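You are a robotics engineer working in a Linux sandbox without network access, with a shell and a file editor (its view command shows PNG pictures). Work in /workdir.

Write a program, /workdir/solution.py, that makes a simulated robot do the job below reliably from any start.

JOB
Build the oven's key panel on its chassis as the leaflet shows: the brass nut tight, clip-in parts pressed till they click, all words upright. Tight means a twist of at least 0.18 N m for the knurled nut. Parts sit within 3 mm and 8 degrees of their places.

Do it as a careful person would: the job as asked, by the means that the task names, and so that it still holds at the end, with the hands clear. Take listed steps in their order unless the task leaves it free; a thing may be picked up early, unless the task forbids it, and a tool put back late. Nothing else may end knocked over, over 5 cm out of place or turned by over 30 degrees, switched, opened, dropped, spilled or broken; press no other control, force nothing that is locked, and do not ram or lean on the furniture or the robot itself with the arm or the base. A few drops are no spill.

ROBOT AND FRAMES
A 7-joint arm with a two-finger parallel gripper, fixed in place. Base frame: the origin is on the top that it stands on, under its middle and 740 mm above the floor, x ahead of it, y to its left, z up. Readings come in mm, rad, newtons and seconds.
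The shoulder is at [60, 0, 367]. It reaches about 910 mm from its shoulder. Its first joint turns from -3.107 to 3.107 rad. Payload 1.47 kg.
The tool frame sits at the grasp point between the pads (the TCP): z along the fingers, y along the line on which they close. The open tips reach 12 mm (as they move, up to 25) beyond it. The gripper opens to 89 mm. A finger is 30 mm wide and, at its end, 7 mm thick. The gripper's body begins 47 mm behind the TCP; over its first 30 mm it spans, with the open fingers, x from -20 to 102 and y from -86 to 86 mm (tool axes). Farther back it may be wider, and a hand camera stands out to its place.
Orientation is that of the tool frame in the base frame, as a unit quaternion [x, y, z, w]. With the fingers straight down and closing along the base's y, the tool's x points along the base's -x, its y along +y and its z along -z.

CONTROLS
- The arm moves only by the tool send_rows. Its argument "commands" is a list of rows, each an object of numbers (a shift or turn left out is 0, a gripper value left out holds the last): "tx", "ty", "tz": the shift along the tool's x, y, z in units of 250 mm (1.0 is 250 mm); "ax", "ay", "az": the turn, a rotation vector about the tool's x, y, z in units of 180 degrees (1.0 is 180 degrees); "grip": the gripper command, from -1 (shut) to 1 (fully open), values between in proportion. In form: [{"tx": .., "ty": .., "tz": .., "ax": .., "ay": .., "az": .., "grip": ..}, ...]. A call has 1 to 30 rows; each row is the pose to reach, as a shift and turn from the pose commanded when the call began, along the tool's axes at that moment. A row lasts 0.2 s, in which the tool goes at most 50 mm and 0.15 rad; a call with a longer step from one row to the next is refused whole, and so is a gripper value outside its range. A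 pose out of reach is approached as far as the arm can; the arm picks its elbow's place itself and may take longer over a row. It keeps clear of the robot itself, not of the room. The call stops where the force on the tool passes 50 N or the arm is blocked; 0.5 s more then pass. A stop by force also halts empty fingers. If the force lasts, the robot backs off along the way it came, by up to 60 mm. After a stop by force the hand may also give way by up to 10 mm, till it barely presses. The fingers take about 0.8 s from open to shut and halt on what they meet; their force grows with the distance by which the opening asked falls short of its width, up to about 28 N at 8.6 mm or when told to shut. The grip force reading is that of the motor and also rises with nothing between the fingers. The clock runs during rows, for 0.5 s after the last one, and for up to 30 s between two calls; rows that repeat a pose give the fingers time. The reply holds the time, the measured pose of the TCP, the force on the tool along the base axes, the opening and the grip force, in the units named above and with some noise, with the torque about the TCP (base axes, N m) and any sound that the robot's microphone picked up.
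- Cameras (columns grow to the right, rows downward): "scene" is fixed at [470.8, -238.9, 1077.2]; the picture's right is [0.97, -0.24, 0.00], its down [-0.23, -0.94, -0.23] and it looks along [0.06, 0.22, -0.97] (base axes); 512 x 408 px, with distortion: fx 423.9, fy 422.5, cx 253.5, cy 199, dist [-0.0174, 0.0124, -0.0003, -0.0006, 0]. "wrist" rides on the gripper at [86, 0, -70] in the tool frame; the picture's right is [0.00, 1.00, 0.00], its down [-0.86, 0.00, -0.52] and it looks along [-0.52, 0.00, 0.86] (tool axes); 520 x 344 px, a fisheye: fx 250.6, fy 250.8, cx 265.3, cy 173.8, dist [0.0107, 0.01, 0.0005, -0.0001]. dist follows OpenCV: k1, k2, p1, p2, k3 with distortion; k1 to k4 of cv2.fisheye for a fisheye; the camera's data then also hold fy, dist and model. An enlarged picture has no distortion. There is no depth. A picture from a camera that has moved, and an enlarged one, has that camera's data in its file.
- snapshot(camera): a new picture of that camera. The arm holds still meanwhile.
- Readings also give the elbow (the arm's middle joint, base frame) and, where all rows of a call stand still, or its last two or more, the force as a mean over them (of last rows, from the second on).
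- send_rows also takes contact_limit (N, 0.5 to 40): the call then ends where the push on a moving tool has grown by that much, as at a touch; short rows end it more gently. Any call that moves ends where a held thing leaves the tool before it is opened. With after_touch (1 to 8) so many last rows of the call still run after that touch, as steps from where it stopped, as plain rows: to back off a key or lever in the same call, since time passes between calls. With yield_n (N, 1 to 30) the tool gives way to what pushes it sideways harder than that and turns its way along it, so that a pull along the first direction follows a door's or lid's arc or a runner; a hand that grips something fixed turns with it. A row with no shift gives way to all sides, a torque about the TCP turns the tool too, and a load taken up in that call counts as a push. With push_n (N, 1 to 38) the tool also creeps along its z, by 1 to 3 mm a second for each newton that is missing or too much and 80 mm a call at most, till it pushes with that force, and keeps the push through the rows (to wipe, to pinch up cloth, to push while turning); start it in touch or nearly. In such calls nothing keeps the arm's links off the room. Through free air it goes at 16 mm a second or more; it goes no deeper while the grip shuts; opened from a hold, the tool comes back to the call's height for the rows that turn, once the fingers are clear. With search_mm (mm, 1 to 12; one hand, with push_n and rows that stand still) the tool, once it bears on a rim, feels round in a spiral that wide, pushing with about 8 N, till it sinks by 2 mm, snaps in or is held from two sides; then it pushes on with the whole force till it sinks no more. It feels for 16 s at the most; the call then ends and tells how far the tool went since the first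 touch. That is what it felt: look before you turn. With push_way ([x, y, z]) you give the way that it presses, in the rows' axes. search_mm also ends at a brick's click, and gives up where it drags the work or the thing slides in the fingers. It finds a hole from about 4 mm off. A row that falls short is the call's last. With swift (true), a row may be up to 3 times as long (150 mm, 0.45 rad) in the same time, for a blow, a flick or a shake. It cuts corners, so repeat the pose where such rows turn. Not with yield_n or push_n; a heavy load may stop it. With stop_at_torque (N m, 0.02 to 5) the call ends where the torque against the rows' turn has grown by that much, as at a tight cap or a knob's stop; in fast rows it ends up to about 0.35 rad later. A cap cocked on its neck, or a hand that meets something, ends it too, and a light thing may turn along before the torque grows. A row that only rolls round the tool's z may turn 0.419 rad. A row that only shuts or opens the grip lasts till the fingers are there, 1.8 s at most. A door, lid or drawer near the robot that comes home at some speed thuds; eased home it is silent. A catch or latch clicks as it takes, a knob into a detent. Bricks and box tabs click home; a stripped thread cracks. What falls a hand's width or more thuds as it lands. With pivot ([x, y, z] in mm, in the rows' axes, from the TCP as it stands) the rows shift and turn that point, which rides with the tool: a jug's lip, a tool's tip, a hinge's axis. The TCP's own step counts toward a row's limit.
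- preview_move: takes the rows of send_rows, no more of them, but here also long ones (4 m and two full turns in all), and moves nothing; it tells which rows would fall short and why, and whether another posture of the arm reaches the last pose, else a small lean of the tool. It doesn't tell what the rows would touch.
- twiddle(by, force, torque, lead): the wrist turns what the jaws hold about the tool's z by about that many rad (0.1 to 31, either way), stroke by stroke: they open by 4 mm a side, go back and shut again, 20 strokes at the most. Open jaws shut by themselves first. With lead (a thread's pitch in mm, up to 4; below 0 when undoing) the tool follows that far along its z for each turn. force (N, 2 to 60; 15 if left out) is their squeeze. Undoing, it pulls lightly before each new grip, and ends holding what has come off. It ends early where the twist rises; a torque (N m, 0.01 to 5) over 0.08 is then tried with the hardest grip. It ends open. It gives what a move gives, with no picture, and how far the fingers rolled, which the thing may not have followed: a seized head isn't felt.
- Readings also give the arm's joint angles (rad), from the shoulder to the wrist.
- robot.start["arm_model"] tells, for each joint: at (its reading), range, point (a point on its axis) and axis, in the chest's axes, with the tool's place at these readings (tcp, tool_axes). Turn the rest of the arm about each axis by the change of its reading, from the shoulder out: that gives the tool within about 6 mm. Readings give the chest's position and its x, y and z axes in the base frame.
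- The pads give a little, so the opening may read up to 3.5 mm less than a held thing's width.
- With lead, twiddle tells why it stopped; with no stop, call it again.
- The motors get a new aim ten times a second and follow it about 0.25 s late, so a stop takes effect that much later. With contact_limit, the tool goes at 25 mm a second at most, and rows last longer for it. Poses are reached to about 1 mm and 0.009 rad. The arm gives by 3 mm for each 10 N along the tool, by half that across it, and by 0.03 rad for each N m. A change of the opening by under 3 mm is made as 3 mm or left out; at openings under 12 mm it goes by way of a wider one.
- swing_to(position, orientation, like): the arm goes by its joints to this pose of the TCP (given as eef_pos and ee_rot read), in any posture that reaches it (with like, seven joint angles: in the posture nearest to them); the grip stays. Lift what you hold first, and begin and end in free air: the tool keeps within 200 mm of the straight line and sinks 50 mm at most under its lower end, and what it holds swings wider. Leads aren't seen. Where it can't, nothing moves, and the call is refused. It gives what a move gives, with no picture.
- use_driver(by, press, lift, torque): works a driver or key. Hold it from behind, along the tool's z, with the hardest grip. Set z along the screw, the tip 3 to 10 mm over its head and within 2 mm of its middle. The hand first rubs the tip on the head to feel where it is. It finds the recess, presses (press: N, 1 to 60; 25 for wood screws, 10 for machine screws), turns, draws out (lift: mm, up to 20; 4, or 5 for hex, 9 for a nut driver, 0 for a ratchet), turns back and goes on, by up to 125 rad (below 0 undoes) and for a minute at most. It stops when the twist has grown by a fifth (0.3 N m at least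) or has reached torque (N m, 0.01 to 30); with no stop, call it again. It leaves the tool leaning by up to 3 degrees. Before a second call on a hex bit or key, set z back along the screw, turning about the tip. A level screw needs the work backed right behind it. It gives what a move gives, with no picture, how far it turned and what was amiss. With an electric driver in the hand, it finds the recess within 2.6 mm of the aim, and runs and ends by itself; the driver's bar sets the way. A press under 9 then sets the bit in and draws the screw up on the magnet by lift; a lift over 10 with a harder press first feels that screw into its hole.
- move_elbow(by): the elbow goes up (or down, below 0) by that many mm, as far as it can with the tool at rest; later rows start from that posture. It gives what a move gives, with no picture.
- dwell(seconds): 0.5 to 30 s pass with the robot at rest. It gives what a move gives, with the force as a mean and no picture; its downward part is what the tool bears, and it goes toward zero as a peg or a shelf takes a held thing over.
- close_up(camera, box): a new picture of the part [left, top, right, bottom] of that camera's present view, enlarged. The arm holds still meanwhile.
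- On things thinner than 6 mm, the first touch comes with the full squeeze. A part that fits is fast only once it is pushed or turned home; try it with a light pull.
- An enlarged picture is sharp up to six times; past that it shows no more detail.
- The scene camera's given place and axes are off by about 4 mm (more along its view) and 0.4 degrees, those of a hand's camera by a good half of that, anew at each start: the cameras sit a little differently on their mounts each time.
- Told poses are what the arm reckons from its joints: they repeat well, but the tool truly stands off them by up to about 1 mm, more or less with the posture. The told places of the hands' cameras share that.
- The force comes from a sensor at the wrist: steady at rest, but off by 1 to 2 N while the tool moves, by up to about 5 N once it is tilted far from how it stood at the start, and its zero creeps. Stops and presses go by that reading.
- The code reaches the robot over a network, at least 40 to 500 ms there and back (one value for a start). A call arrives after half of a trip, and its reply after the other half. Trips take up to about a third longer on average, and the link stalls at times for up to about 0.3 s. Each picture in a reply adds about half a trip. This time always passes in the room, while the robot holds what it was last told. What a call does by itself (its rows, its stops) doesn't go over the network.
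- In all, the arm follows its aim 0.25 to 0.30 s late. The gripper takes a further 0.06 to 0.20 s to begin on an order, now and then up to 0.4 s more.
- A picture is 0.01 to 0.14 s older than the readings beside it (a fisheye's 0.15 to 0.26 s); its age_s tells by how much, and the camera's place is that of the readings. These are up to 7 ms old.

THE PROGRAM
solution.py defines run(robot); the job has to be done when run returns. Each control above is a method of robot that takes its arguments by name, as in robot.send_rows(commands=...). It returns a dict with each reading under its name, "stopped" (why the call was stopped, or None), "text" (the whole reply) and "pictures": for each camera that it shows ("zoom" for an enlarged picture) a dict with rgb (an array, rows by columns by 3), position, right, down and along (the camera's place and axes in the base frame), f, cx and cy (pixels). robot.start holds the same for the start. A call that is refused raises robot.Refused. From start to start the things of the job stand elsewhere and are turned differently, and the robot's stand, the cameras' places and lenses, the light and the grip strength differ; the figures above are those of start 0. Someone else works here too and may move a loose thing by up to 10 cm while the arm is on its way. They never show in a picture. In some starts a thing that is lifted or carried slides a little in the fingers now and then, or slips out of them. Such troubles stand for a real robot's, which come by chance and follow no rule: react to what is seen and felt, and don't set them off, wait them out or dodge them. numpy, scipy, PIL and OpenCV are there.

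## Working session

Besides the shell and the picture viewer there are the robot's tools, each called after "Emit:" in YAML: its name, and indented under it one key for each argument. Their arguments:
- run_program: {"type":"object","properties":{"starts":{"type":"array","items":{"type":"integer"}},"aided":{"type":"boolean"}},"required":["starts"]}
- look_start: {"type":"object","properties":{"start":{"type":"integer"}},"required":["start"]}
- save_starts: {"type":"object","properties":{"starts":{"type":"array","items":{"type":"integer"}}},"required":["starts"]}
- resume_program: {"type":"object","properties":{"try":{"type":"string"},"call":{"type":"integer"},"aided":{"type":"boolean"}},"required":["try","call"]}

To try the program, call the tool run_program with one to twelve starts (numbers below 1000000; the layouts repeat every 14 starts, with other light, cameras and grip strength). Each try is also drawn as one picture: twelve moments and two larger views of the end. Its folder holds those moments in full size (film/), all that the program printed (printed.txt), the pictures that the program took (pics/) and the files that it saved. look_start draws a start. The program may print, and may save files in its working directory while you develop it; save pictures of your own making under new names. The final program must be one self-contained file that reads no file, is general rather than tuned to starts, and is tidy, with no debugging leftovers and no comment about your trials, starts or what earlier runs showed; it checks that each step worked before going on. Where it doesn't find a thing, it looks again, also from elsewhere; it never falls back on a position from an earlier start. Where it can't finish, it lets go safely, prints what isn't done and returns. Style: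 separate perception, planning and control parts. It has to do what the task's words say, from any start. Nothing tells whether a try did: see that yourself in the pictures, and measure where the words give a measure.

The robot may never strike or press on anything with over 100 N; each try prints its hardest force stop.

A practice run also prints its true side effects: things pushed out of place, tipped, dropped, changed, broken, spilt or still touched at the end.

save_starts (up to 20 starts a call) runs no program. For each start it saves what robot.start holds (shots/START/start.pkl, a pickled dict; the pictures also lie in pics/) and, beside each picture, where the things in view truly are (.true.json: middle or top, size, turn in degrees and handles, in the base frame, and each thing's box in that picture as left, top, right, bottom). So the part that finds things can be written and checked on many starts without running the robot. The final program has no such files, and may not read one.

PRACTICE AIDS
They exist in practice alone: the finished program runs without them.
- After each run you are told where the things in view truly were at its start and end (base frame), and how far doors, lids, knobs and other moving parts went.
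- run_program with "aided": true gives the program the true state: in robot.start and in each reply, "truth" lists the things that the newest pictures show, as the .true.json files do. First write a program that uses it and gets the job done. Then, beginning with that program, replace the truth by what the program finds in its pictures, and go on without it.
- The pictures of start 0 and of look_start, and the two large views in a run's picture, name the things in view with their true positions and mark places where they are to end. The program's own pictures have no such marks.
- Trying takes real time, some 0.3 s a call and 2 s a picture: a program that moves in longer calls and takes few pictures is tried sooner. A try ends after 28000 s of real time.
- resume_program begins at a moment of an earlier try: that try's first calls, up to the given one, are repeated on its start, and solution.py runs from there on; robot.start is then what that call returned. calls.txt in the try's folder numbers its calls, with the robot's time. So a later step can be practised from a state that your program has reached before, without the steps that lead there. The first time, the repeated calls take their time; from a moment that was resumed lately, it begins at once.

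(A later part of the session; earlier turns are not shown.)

```bash
cd /workdir && cp -r src /tmp/src_run043 && cat src/52_plan.py
```

```text
STANDOFF = 75.0    # how far back along the fingers a reach begins and ends
CARRY_HEIGHT = 30.0    # of a carried part over the table; the tallest loose part passes under it


def clearance(things, points, pads, reach=12.0, floor=True):
    """For each row of points, how far it keeps from the things, less each point's pad; reach at the most."""
    pads = np.broadcast_to(pads, points.shape[:-1])
    gaps = np.minimum(points[..., 2] - pads + 3.0 if floor else pads + reach, reach)
    grow, low, high = reach + pads.max(), points.min((0, 1)), points.max((0, 1))
    for shape, place in things:
        corners = apply(place, box_corners(*shape.bounds))
        first, last = corners.min(0) - grow, corners.max(0) + grow
        if (first < high).all() and (last > low).all():
            near = points[..., 2] < last[2]
            near[near] = ((points[near] > first) & (points[near] < last)).all(-1)
            if near.any():
                gaps[near] = np.minimum(gaps[near], shape.gap(apply(inverse(place), points[near])) - pads[near])
    return gaps.min(-1)


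@lru_cache(maxsize=None)
def hand_points(opening, step):
    """Points over the hand, each with the room that it needs."""
    fingers, palm = finger_shape(opening).skin(step), palm_shape(opening).skin(20.0)
    return np.r_[fingers, palm], np.r_[np.zeros(len(fingers)), np.full(len(palm), 4.0)]


@lru_cache(maxsize=None)
def tip_points(opening):
    """Points round the ends of the fingers."""
    sides = (opening / 2, opening / 2 + 7, -opening / 2, -opening / 2 - 7)
    return np.array(list(itertools.product(np.linspace(-15, 15, 7), sides, [tip_reach(opening)])))


def carried(tools, points):
    return points @ tools[:, :3, :3].transpose(0, 2, 1) + tools[:, None, :3, 3]


def backed(tool, by):
    return tool @ pose((0, 0, -by))


def outward(frame):
    """A half turn for a frame whose x points back at the robot, where the wrist is at its limit; otherwise none."""
    return flat_pose(0, 0, 0, np.pi * (frame[0, 0] < -0.5))


@dataclass
class Grasp:
    place: np.ndarray            # the part's pose
    hold: np.ndarray             # the tool's pose in the part's frame
    widths: tuple                # the least and the most that the shut jaws may read
    opening: float
    direct: bool                 # the part can be fitted as it is held
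    cost: float
    landing: tuple = (np.eye(4), np.eye(4))    # on a spot of the table: its pose as it is let go, and then at rest
    joints: np.ndarray = None    # of the arm at the standoff

    @property
    def tool(self):
        return self.place @ self.hold

    @property
    def parting(self):
        """The opening that lets the part go on the table."""
        return min(self.widths[1] + 9, FULL_OPENING)


def hold_on(body, across, pitch, offset, tips):
    """A hold across the body's width (0) or length (1), or None where the pads would get too little of it."""
    width, length = body.size[1 - across], body.size[across]
    turn = tool_pose((0, 0, 0), across * np.pi / 2, pitch)
    tip = tip_reach(width)
    height = tips - apply(turn, [(-15, 0, tip), (15, 0, tip)])[:, 2].min()
    pad = apply(turn, list(itertools.product(np.arange(-14, 15.0), [0], tip - np.arange(2.5, 25)))) + height * UP
    pad = pad[pad[:, 2] < body.deck][:, [across, 2]]
    if len(pad) == 0:
        return None
    middle = pad[:, 0].mean() - offset
    bite = pad[np.abs(pad[:, 0] - middle) < (1.5 if body.round else length / 2 - 2)]
    if len(bite) < (8 if body.round else 24) or np.ptp(bite[:, 1]) < 2.0:
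        return None
    return shifted(turn, height * UP - middle * heading(across * np.pi / 2))


def settled(hold):
    """A hold as it is once the pads have turned the part square to them and centred it."""
    hold = flat_pose(0, 0, 0, -wrap(np.arctan2(hold[1, 1], hold[0, 1]), np.pi / 2)) @ hold
    return hold @ pose((0, inverse(hold)[1, 3] + 4 * hold[2, 1], 0))


@lru_cache(maxsize=None)
def holds_for(body):
    """The ways to hold a body: (hold, least and most width between the pads, whether it suits the fitting, cost)."""
    holds = list(web_holds(body)) if body.web else []
    heights = sorted({body.tips, 2.0, max(body.deck - 5.5, 2.0)})
    for across, pitch, offset, tips in itertools.product(
            (0,) if body.round else (0, 1), (0, 15, 25, 35, 45, 53, 62, -12, -20),
            (0, -4, 4, -8, 8, -12, 12, -16, 16, -24, 24), heights):
        width, hold = body.size[1 - across], hold_on(body, across, np.radians(pitch), offset, tips)
        if hold is None or width > FULL_OPENING - 4:
            continue
        suits = across == 0 and pitch == 0 and abs(offset) <= 4 and tips >= body.tips
        cost = 0.3 * abs(offset) + abs(pitch) / 12 + 0.5 * across + (0.4 * (tips - body.tips) if suits else 0.15 * tips)
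        cost += 12 * (pitch > 55 or abs(offset) > 16)    # a last resort, as for a part under the robot's plate
        holds.append((hold, (width, width), suits, cost))
        if tips == 2.0 and (offset == 0 or pitch > 55 and offset <= -16):
            holds += [(*askew, False, cost + extra) for *askew, extra in askew_holds(body, hold, across, offset)]
    return holds


def askew_holds(body, hold, across, offset):
    """For tight corners and the edge of the reach: the hand leans to one finger, or is turned against the sides."""
    width, length = body.size[1 - across], body.size[across]
    tip, bite = tip_reach(width), pose(offset * heading(across * np.pi / 2))
    twists = (0,) if body.round else (0, 15, -15, 30, -30, 45, -45)
    for lean, twist in itertools.product(np.radians((0, 7, -7)), np.radians(twists)):
        sine, cosine = abs(np.sin(twist)), np.cos(twist)
        span = min((width + 30 * sine) / cosine, width * cosine + length * sine) + 12 * abs(lean)
        if (lean or twist) and abs(lean) * (span + 10) < body.size[2] - 7 and span < FULL_OPENING - 4:
            leaning = hold @ pose((0, 0, tip), (lean, 0, 0)) @ pose((0, 0, -tip))
            leaning = shifted(leaning, abs(lean) * (span / 2 + 10) * UP)
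            least = min(body.head) if twist else body.head[1 - across]
            twisted = bite @ flat_pose(0, 0, 0, twist) @ inverse(bite) @ leaning
            yield twisted, (least, span), 40 * abs(lean) + 18 * abs(twist)


def web_holds(body, depth=5.0):
    """The corners of the pitched fingers dip into two windows in the body's top and take what is between them."""
    width, rows = body.web
    for pitch, y in itertools.product(np.radians((40, 50, 58)), rows):
        corner = (0, y + depth * (np.tan(pitch) - 1 / np.tan(pitch)) / 2, body.size[2] - depth)
        yield tool_pose(corner, np.pi / 2, pitch) @ pose((15, 0, -tip_reach(width))), (width, width), False, 12.0


def strain(pitch):
    """The cost of working at the table with the hand pitched so; the steepest angles are a last resort."""
    return 2 * abs(pitch) + 6 * (not -0.53 < pitch < 1.09)


def landings(body, held):
    """Ways to put down a body that lies so in the tool frame: (its pose as it is let go, as it comes to lie, cost).

    It may be let go on an edge, if it is sure to fall from there on one of its faces.
    """
    for pitch in np.radians(np.arange(-42, 75, 4)):
        let_go = body.on_ground(tool_pose((0, 0, 0), 0, pitch) @ held)
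        lying = body.on_face(let_go)
        rising = np.minimum(np.abs(let_go[2, :3]), 1.0)
        _, beside, face = np.argsort(rising)
        tilt, tipping = np.arccos(rising[face]), np.arctan2(body.size[beside], body.size[face])
        safe = np.clip(tipping - 0.11, 0.06, 0.6)
        if body.edged:
            tilt, tipping, safe = np.arccos(rising[2]), np.pi / 2, 1.41
            foot = min(body.corners(), key=lambda corner: let_go[2, :3] @ corner)
            let_go = shifted(let_go, (apply(lying, foot) - apply(let_go, foot)) * (1, 1, 0))
        if tilt < safe:
            quarter_turns = 1 - round(lying[2, 2])
            yield let_go, lying, 25 * quarter_turns + 8 * (tilt / tipping) ** 2 + 4 * tilt + strain(pitch)


def rescues(body, place, axis, side):
    """Grasps of a body that lies any way round, with the jaws closing along one of its axes."""
    width, across = body.size[axis], side * place[:3, axis]
    face = body.centre + grid(max(body.size) * 0.6, 1.0, np.delete(np.eye(3), axis, 0))
    face = face[np.all([body.solid.gap(face + np.eye(3)[axis] * by * (width / 2 - 0.3)) < 0 for by in (-1, 1)], axis=0)]
    if len(face) == 0 or width > FULL_OPENING - 4:
        return
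    palm = palm_shape(min(width + 10, FULL_OPENING)).skin(20.0) - tip_reach(width) * UP
    least_bite = 4 if body.edged else 10
    for pitch in np.radians(np.arange(-35, 66, 5)):
        turn = tool_pose(apply(place, body.centre), np.arctan2(across[0], -across[1]), 0, -np.arcsin(across[2]))
        turn = turn @ pose(turn=(0, pitch, 0))
        held = inverse(turn) @ place
        contact = apply(held, face)[:, ::2]
        depths = contact[:, 1].min() + 4.5 * 1.12 ** np.arange(15)
        tips = np.array(list(itertools.product(np.arange(-18, 19, 2.0), depths)))
        from_tips = contact - tips[:, None]
        bite = ((np.abs(from_tips[..., 0]) < 14) & (from_tips[..., 1] < -2.5)).sum(1)
        ends = box_corners((-15, -width / 2 - 9, 0), (15, width / 2 + 9, 0))[::2]

        def over_table(frame):
            """For each place of the tips, how far the hand keeps over the table, with 4 mm less for the palm."""
            lowest = min((ends @ frame[2, :3]).min(), (palm @ frame[2, :3]).min() - 4)
            return tips @ frame[2, ::2] + frame[2, 3] + lowest

        costs, ways = np.full(len(tips), np.inf), [None] * len(tips)
        for *landing, cost in landings(body, held):
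            better = (over_table(landing[0] @ inverse(held)) > 1.0) & (cost < costs)
            costs[better], ways = cost, [landing if new else old for new, old in zip(better, ways)]
        costs += 100 / np.maximum(bite, 1) + 0.05 * np.abs(tips[:, 0]) + strain(pitch) + 4 * abs(across[2])
        for index in np.nonzero((bite >= least_bite) & (over_table(turn) > 1.2) & (costs < np.inf))[0]:
            hold = inverse(held) @ pose((tips[index, 0], 0, tips[index, 1] - tip_reach(width)))
            for gap, gap_cost in ((4, 0), (2, 1.5)):
                yield Grasp(place, hold, (width, width + 1), min(width + 2 * gap, FULL_OPENING), False,
                            costs[index] + gap_cost, ways[index])


class Planner:
    REGRASP_COST = 10.0
    EASY_ROOM = 3.5

    def __init__(self, kinematics, scene):
        self.kinematics, self.scene = kinematics, scene

    def hand_room(self, tool, opening, things, backs=(0, 12, 28, 50, STANDOFF)):
        """The least clearance of the hand on its way along the fingers to a pose."""
        points, pads = hand_points(round(opening), 3.5)
        return clearance(things, carried(np.array([backed(tool, by) for by in backs]), points), pads).min()

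    def way_out(self, part, tool, opening, by):
        """The tool pose so far above this one, or so far back along the fingers where it is tight above."""
        things = self.scene.things(part)
        return max((shifted(tool, by * UP), backed(tool, by)),
                   key=lambda out: min(self.hand_room(out, opening, things, (0,)), by / 4))

    def link_room(self, joints, things):
        """The clearance of the upper arm, the forearm and the wrist for rows of joint angles."""
        tools, centres, axes = self.kinematics.forward(joints)
        shoulder, elbow, wrist = centres[:, 1], centres[:, 3], centres[:, 5]
        forearm = wrist + axes[:, 4] * ((elbow - wrist) * axes[:, 4]).sum(1, keepdims=True)
        flange = tools[:, :3, 3] - 150 * tools[:, :3, 2]
        links = (((shoulder + 2 * elbow) / 3, elbow, 3), (forearm, wrist, 8), (wrist, flange, 5))
        points = np.concatenate([np.linspace(*link, axis=1) for link in links], 1)
        return clearance(things, points, np.interp(np.arange(16), (0, 2, 11, 13), (70, 80, 80, 55)))

    def arm_room(self, joints, opening, things, load=()):
        """The clearance of the hand, its load and the links for rows of joint angles."""
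        tools = self.kinematics.forward(joints)[0]
        points, pads = hand_points(round(opening), 8.0)
        points, pads = np.r_[points, np.reshape(load, (-1, 3))], np.r_[pads, np.zeros(len(load))]
        return np.minimum(clearance(things, carried(tools, points), pads), self.link_room(joints, things))

    def reachable(self, tools, choices=None):
        """Joint angles at the standoffs of tool poses, and the first posture (or -1) that goes on to each pose."""
        ends = np.reshape([(backed(tool, STANDOFF), tool) for tool in tools], (-1, 2, 4, 4))
        found, postures = np.zeros((len(ends), 7)), np.full(len(ends), -1)
        distances = np.linalg.norm(ends[:, 1, :2, 3], axis=1)
        for posture, (_, _, (near, far)) in enumerate(self.kinematics.POSTURES[:choices]):
            left = (postures < 0) & (distances > near) & (distances < far)
            if left.any():
                joints, within = self.kinematics.solve(ends[left], posture)
                found[left] = joints[::2]
                smooth = np.abs(joints[::2] - joints[1::2]).max(1) < 1.0
                postures[left] = np.where(within[::2] & within[1::2] & smooth, posture, -1)
        return found, postures

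    def suits_seat(self, part, hold, width):
        """Whether a part held so can be put home and let go, even if the hand is a little off along the part."""
        tool, things = self.scene.seat(part) @ hold, self.scene.things(part)
        return all(self.hand_room(tool @ pose((off, 0, 0)), opening, things, (0,)) > 0.6
                   for off in (-2, 2) for opening in (width, width + RELEASE))

    def grasps(self, part, place):
        """Every grasp of a part at a pose, before the room and the arm's reach are considered."""
        body = part.body
        if not stands(place):
            turns = np.arange(0, np.pi, np.pi / 12) if body.round else (0,)
            for turn, axis, side in itertools.product(turns, range(3), (1, -1)):
                turned = body.tidied(place) @ flat_pose(0, 0, 0, turn)
                if abs(turned[2, axis]) < 0.55 and not (body.round and (axis == 0 or axis == 2 and turn)):
                    yield from rescues(body, turned, axis, side)
            return
        turns = np.arange(0, 2 * np.pi, np.pi / 12) - yaw_of(place) if body.round else (0, np.pi)
        facing = outward(self.scene.seat(part))
        for hold, widths, suits, cost in holds_for(body):
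            hold = facing @ hold
            suits = suits and self.suits_seat(part, hold, widths[0])
            for turn, (gap, gap_cost) in itertools.product(turns, ((5, 0), (3, 0.7), (1.8, 2))):
                turned = flat_pose(0, 0, 0, turn)
                direct = suits and not (part.worded and turn)
                frames = (place, turned @ hold) if part.worded else (place @ turned, hold)
                yield Grasp(*frames, widths, min(widths[1] + 2 * gap, FULL_OPENING), direct,
                            cost + gap_cost + self.REGRASP_COST * (not direct))

    def grasp(self, part, joints_now, biases=(), spare=0.8):
        """The best grasp of a loose part; biases are (tool pose, cost) pairs for grasps turned like that pose."""
        things, best = self.scene.things(part), None
        grasps = list(self.grasps(part, self.scene.loose[part]))
        for grasp, (tool, cost) in itertools.product(grasps, biases):
            grasp.cost += cost * (np.vdot(tool[:3, :3], grasp.tool[:3, :3]) > 1 + 2 * np.cos(0.2))
        grasps.sort(key=lambda grasp: grasp.cost)
        for first in range(0, len(grasps), 150):
            if best and grasps[first].cost > best.cost:
                break
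            batch = grasps[first:first + 150]
            tips = np.array([apply(grasp.tool, tip_points(round(grasp.opening))) for grasp in batch])
            batch = list(itertools.compress(batch, clearance(things, tips, 0.0, 2.0) > spare))
            for grasp, joints, posture in zip(batch, *self.reachable([grasp.tool for grasp in batch])):
                grasp.joints = joints
                grasp.cost += 0.5 * np.abs(joints - joints_now).max() + 2 * np.clip(abs(joints[4]) - 0.8, 0, 1)
                grasp.cost += (posture > 0) * (1 + self.REGRASP_COST * grasp.direct)
                grasp.direct &= posture == 0
                beaten = best and grasp.cost >= best.cost
                if posture < 0 or beaten or self.hand_room(grasp.tool, grasp.opening, things, (0,)) < spare:
                    continue
                room = min(self.hand_room(grasp.tool, grasp.opening, things),
                           self.arm_room(joints[None], grasp.opening, things)[0])
                grasp.cost += max(4.0 - room, 0) ** 2
                letting_go = grasp.landing[0] @ grasp.hold
                lands = grasp.direct or self.hand_room(letting_go, grasp.parting, [], (0,)) > self.EASY_ROOM
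                if room > spare and lands and (not best or grasp.cost < best.cost):
                    best = grasp
        return best

    def rest_spots(self, part, grasp, near):
        """Free spots of the table for a held part; the best are near and let it be taken next the way it is fitted."""
        scene, (let_go, lying) = self.scene, grasp.landing
        things, radius = scene.things(part), np.hypot(*part.body.size[:2]) / 2
        spots = np.array(list(itertools.product(np.arange(-270, 271, 15.0), np.arange(-165, 141, 15.0), [0])))
        across = np.sign(spots[:, 0]) != np.sign(apply(inverse(scene.chassis), near)[0])
        spots = apply(scene.chassis, spots) * (1, 1, 0)
        room = clearance(things, spots[:, None] + UP * [[6], [106]], np.zeros(2), 200.0, floor=False) - radius
        awkward = np.abs(np.linalg.norm(spots[:, :2] - self.kinematics.points[0, :2], axis=1) - 490) - 120
        costs = np.linalg.norm(spots - near, axis=1) / 100 + 2 * across
        costs += np.maximum(awkward, 0) / 20 - np.minimum(room, 35) / 12
        following = (after for after in sorted(self.grasps(part, lying), key=lambda after: after.cost)
                     if self.hand_room(after.tool, after.opening, []) > self.EASY_ROOM)
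        following = list(itertools.islice(following, 1 if stands(lying) else 12))
        tool, others = let_go @ grasp.hold, []
        turns = yaw_of(grasp.tool) - yaw_of(tool) + np.pi / 6 * np.array(sorted(range(-5, 7), key=abs))
        free = (room > 10) & (scene.from_edge(spots) > 60)
        for spot in spots[free][np.argsort(costs[free])]:
            frames = np.array([flat_pose(*spot, turn) for turn in turns])
            for frame in itertools.compress(frames, self.easy(frames @ tool, itertools.repeat(grasp.parting), things)):
                afters = [frame @ after.tool for after in following]
                if any(self.easy(afters, [after.opening for after in following], things)):
                    yield frame
                else:
                    others.append(frame)
        yield from others

    def rest_spot(self, part, grasp, joints, start, blocked):
        """Where to set a held part down, away from blocked points and if possible at the end of a low path; or None."""
        spots = (spot for spot in self.rest_spots(part, grasp, start[:3, 3] * (1, 1, 0))
                 if all(np.linalg.norm(spot[:3, 3] - point) > 50 for point in blocked))
        first = None
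        for spot in itertools.islice(spots, 24):
            goal = shifted(spot @ grasp.landing[0], CARRY_HEIGHT * UP)
            if self.carry(part, grasp, joints, start, goal, vias=1) is not None:
                return spot
            first = spot if first is None else first
        return first

    def easy(self, tools, openings, things):
        """For one tool pose after the other, whether it is reached with room to spare and without a twisted wrist."""
        for tool, opening, joints, posture in zip(tools, openings, *self.reachable(tools, 1)):
            roll, spin = (1.65, 2.85) if tool[2, 2] > -0.8 else (1.0, 2.4)
            yield (posture == 0 and joints[3] > 0.95 and abs(joints[4]) < roll and abs(joints[6]) < spin
                   and self.hand_room(tool, opening, things) > self.EASY_ROOM
                   and self.arm_room(joints[None], opening, things)[0] > self.EASY_ROOM)

    def vias(self, part, start, goal, count):
        """Points to go by, the best first: ways that are short and pass little over things or near the table's edge."""
        vias = list(itertools.product(np.arange(-300, 301, 25.0), np.arange(-175, 151, 25.0), [0]))
        vias = np.r_[apply(self.scene.chassis, vias), [(start + goal) / 2]] * (1, 1, 0)
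        shares, costs = (np.arange(10)[:, None] + 0.5) / 10, 0
        for end in (start * (1, 1, 0), goal * (1, 1, 0)):
            points = (vias[:, None] + shares * (end - vias[:, None])).reshape(-1, 3)
            columns = points[:, None] + UP * [[6], [85]]
            gaps = clearance(self.scene.things(part), columns, part.body.size[1] / 2, floor=False)
            risk = 2.5 * np.clip(1 - gaps / 12, 0, 1) + 4 * np.clip(1 - self.scene.from_edge(points) / 70, 0, 1)
            costs = costs + np.linalg.norm(end - vias, axis=1) * (1 + risk.reshape(len(vias), -1).mean(1))
        for _ in range(count):
            via = vias[np.argmin(costs)]
            costs = costs + 1000 * (np.linalg.norm(vias - via, axis=1) < 55)
            yield via

    def low_path(self, part, grasp, start, via, goal, turn, at_via):
        """Tool poses that take a held part by a via, just over what is on the way, turning it before or at the via."""
        body, centre = part.body, lambda place: apply(place, part.body.centre) * (1, 1, 0)
        tilt = turn_of(inverse(start) @ flat_pose(0, 0, 0, -turn) @ goal)
        stops = [(centre(start), 0), (via, 0 if at_via else 1), (via, 1), (centre(goal), 1)]
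        places = [start]
        for (a, first), (b, last) in zip(stops, stops[1:]):
            angle = (last - first) * (abs(turn) + np.linalg.norm(tilt))
            count = int(np.ceil(max(np.linalg.norm(b - a) / 24, angle / 0.135)))
            for share in np.arange(1, count + 1) / max(count, 1):
                done = first + share * (last - first)
                lying = body.on_ground(flat_pose(0, 0, 0, done * turn) @ start @ pose(turn=done * tilt))
                places.append(shifted(lying, a + share * (b - a) + CARRY_HEIGHT * UP))
        places[0] = shifted(body.on_ground(start), centre(start) + CARRY_HEIGHT * UP)
        points = np.r_[body.skin(), apply(grasp.hold, hand_points(round(grasp.widths[0]), 8.0)[0])]
        lifts = np.arange(0, 56, 5.0)
        tried = carried(np.array([shifted(place, lift * UP) for place in places for lift in lifts]), points)
        gaps = clearance(self.scene.things(part, fixtures=False), tried, 0.0, floor=False)
        clear = gaps.reshape(len(places), -1) > 7.5
        needed = ndimage.maximum_filter1d(np.where(clear.any(1), lifts[np.argmax(clear, 1)], lifts[-1]), 3)
        needed[0] = max(needed[0], start[2, 3] - places[0][2, 3])
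        needed[-1] = max(needed[-1], goal[2, 3] - places[-1][2, 3])
        return np.array([shifted(place, lift * UP) for place, lift in zip(places, needed)] + [goal]) @ grasp.hold

    def carry(self, part, grasp, joints, start, goal, vias=6):
        """A low path for a held part that the arm can follow from its joint angles and go down from, or None."""
        things, load = self.scene.things(part), apply(inverse(grasp.hold), part.body.skin())
        turn = wrap(np.arctan2(*(goal @ grasp.hold)[1::-1, 1]) - np.arctan2(*(start @ grasp.hold)[1::-1, 1]))
        for via, at_via in itertools.product(self.vias(part, start[:3, 3], goal[:3, 3], vias), (False, True)):
            for way in (turn, turn - 2 * np.pi * np.sign(turn)):
                path = self.low_path(part, grasp, start, via, goal, way, at_via)
                angles = self.kinematics.trace([*path, shifted(path[-1], -CARRY_HEIGHT * UP)], joints)
                if angles is not None:
                    room = self.arm_room(np.r_[joints[None], angles[:-2]], grasp.widths[0], things, load)
                    if room[1:].min() > min(room[0] - 1, 5) and self.link_room(angles[-2:], things).min() > 0:
                        return path
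                    break
        return None

    def raised(self, joints):
        """Joint angles for a few places above the tool, some of them drawn towards the middle of the arm's reach."""
        tool = self.kinematics.forward(joints[None])[0][0]
        out = np.r_[tool[:2, 3] - self.kinematics.points[0, :2], 0]
        goals = [shifted(tool, up * UP + unit(out) * np.clip(470 - np.linalg.norm(out), -by, by))
                 for up, by in ((60, 0), (90, 50), (130, 110), (140, 0), (220, 200), (240, 0))]
        found, within = self.kinematics.follow(np.array(goals), np.tile(joints, (len(goals), 1)))
        # With a joint at its limit the hand can't keep its turn; the shoulder or the elbow alone still takes it up.
        tipped = [joints - by * (np.arange(7) == joint) for joint, by in ((1, 0.2), (1, 0.4), (3, 0.4))]
        return [[]] + [[angles] for angles in [*found[within], *(tipped if within.sum() < 2 else ())]]

    def route(self, start, goal, opening, things, load=()):
        """Rows of joint angles that lead from the start to the goal, clear of the things."""
        middle = list(self.kinematics.solve(tool_pose(apply(self.scene.chassis, (0, -60, 280)), 0.0))[0])
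        ways = [first + between + last
                for between in ([], middle) for first in self.raised(start) for last in self.raised(goal)]
        best = (-6.0, None)
        for way in sorted(ways, key=len):
            ends = np.array([start, *way, goal])
            path = np.concatenate([np.linspace(a, b, int(np.abs(b - a).max() / 0.06) + 2)
                                   for a, b in zip(ends, ends[1:])])
            room = self.arm_room(path, opening, things, load)
            heights = self.kinematics.forward(path)[0][:, 2, 3]
            sag = min(heights[0], heights[-1], 150.0) - heights.min()
            spare = room.min() - min(room[0], room[-1], 10.0) - max(sag - 8, 0) / 8
            if spare > best[0] and room.min() > min(room[0], room[-1], 0.0) - 1:
                best = (spare, ends[1:])
            if spare > -1.0:
                break
        return best[1]
```

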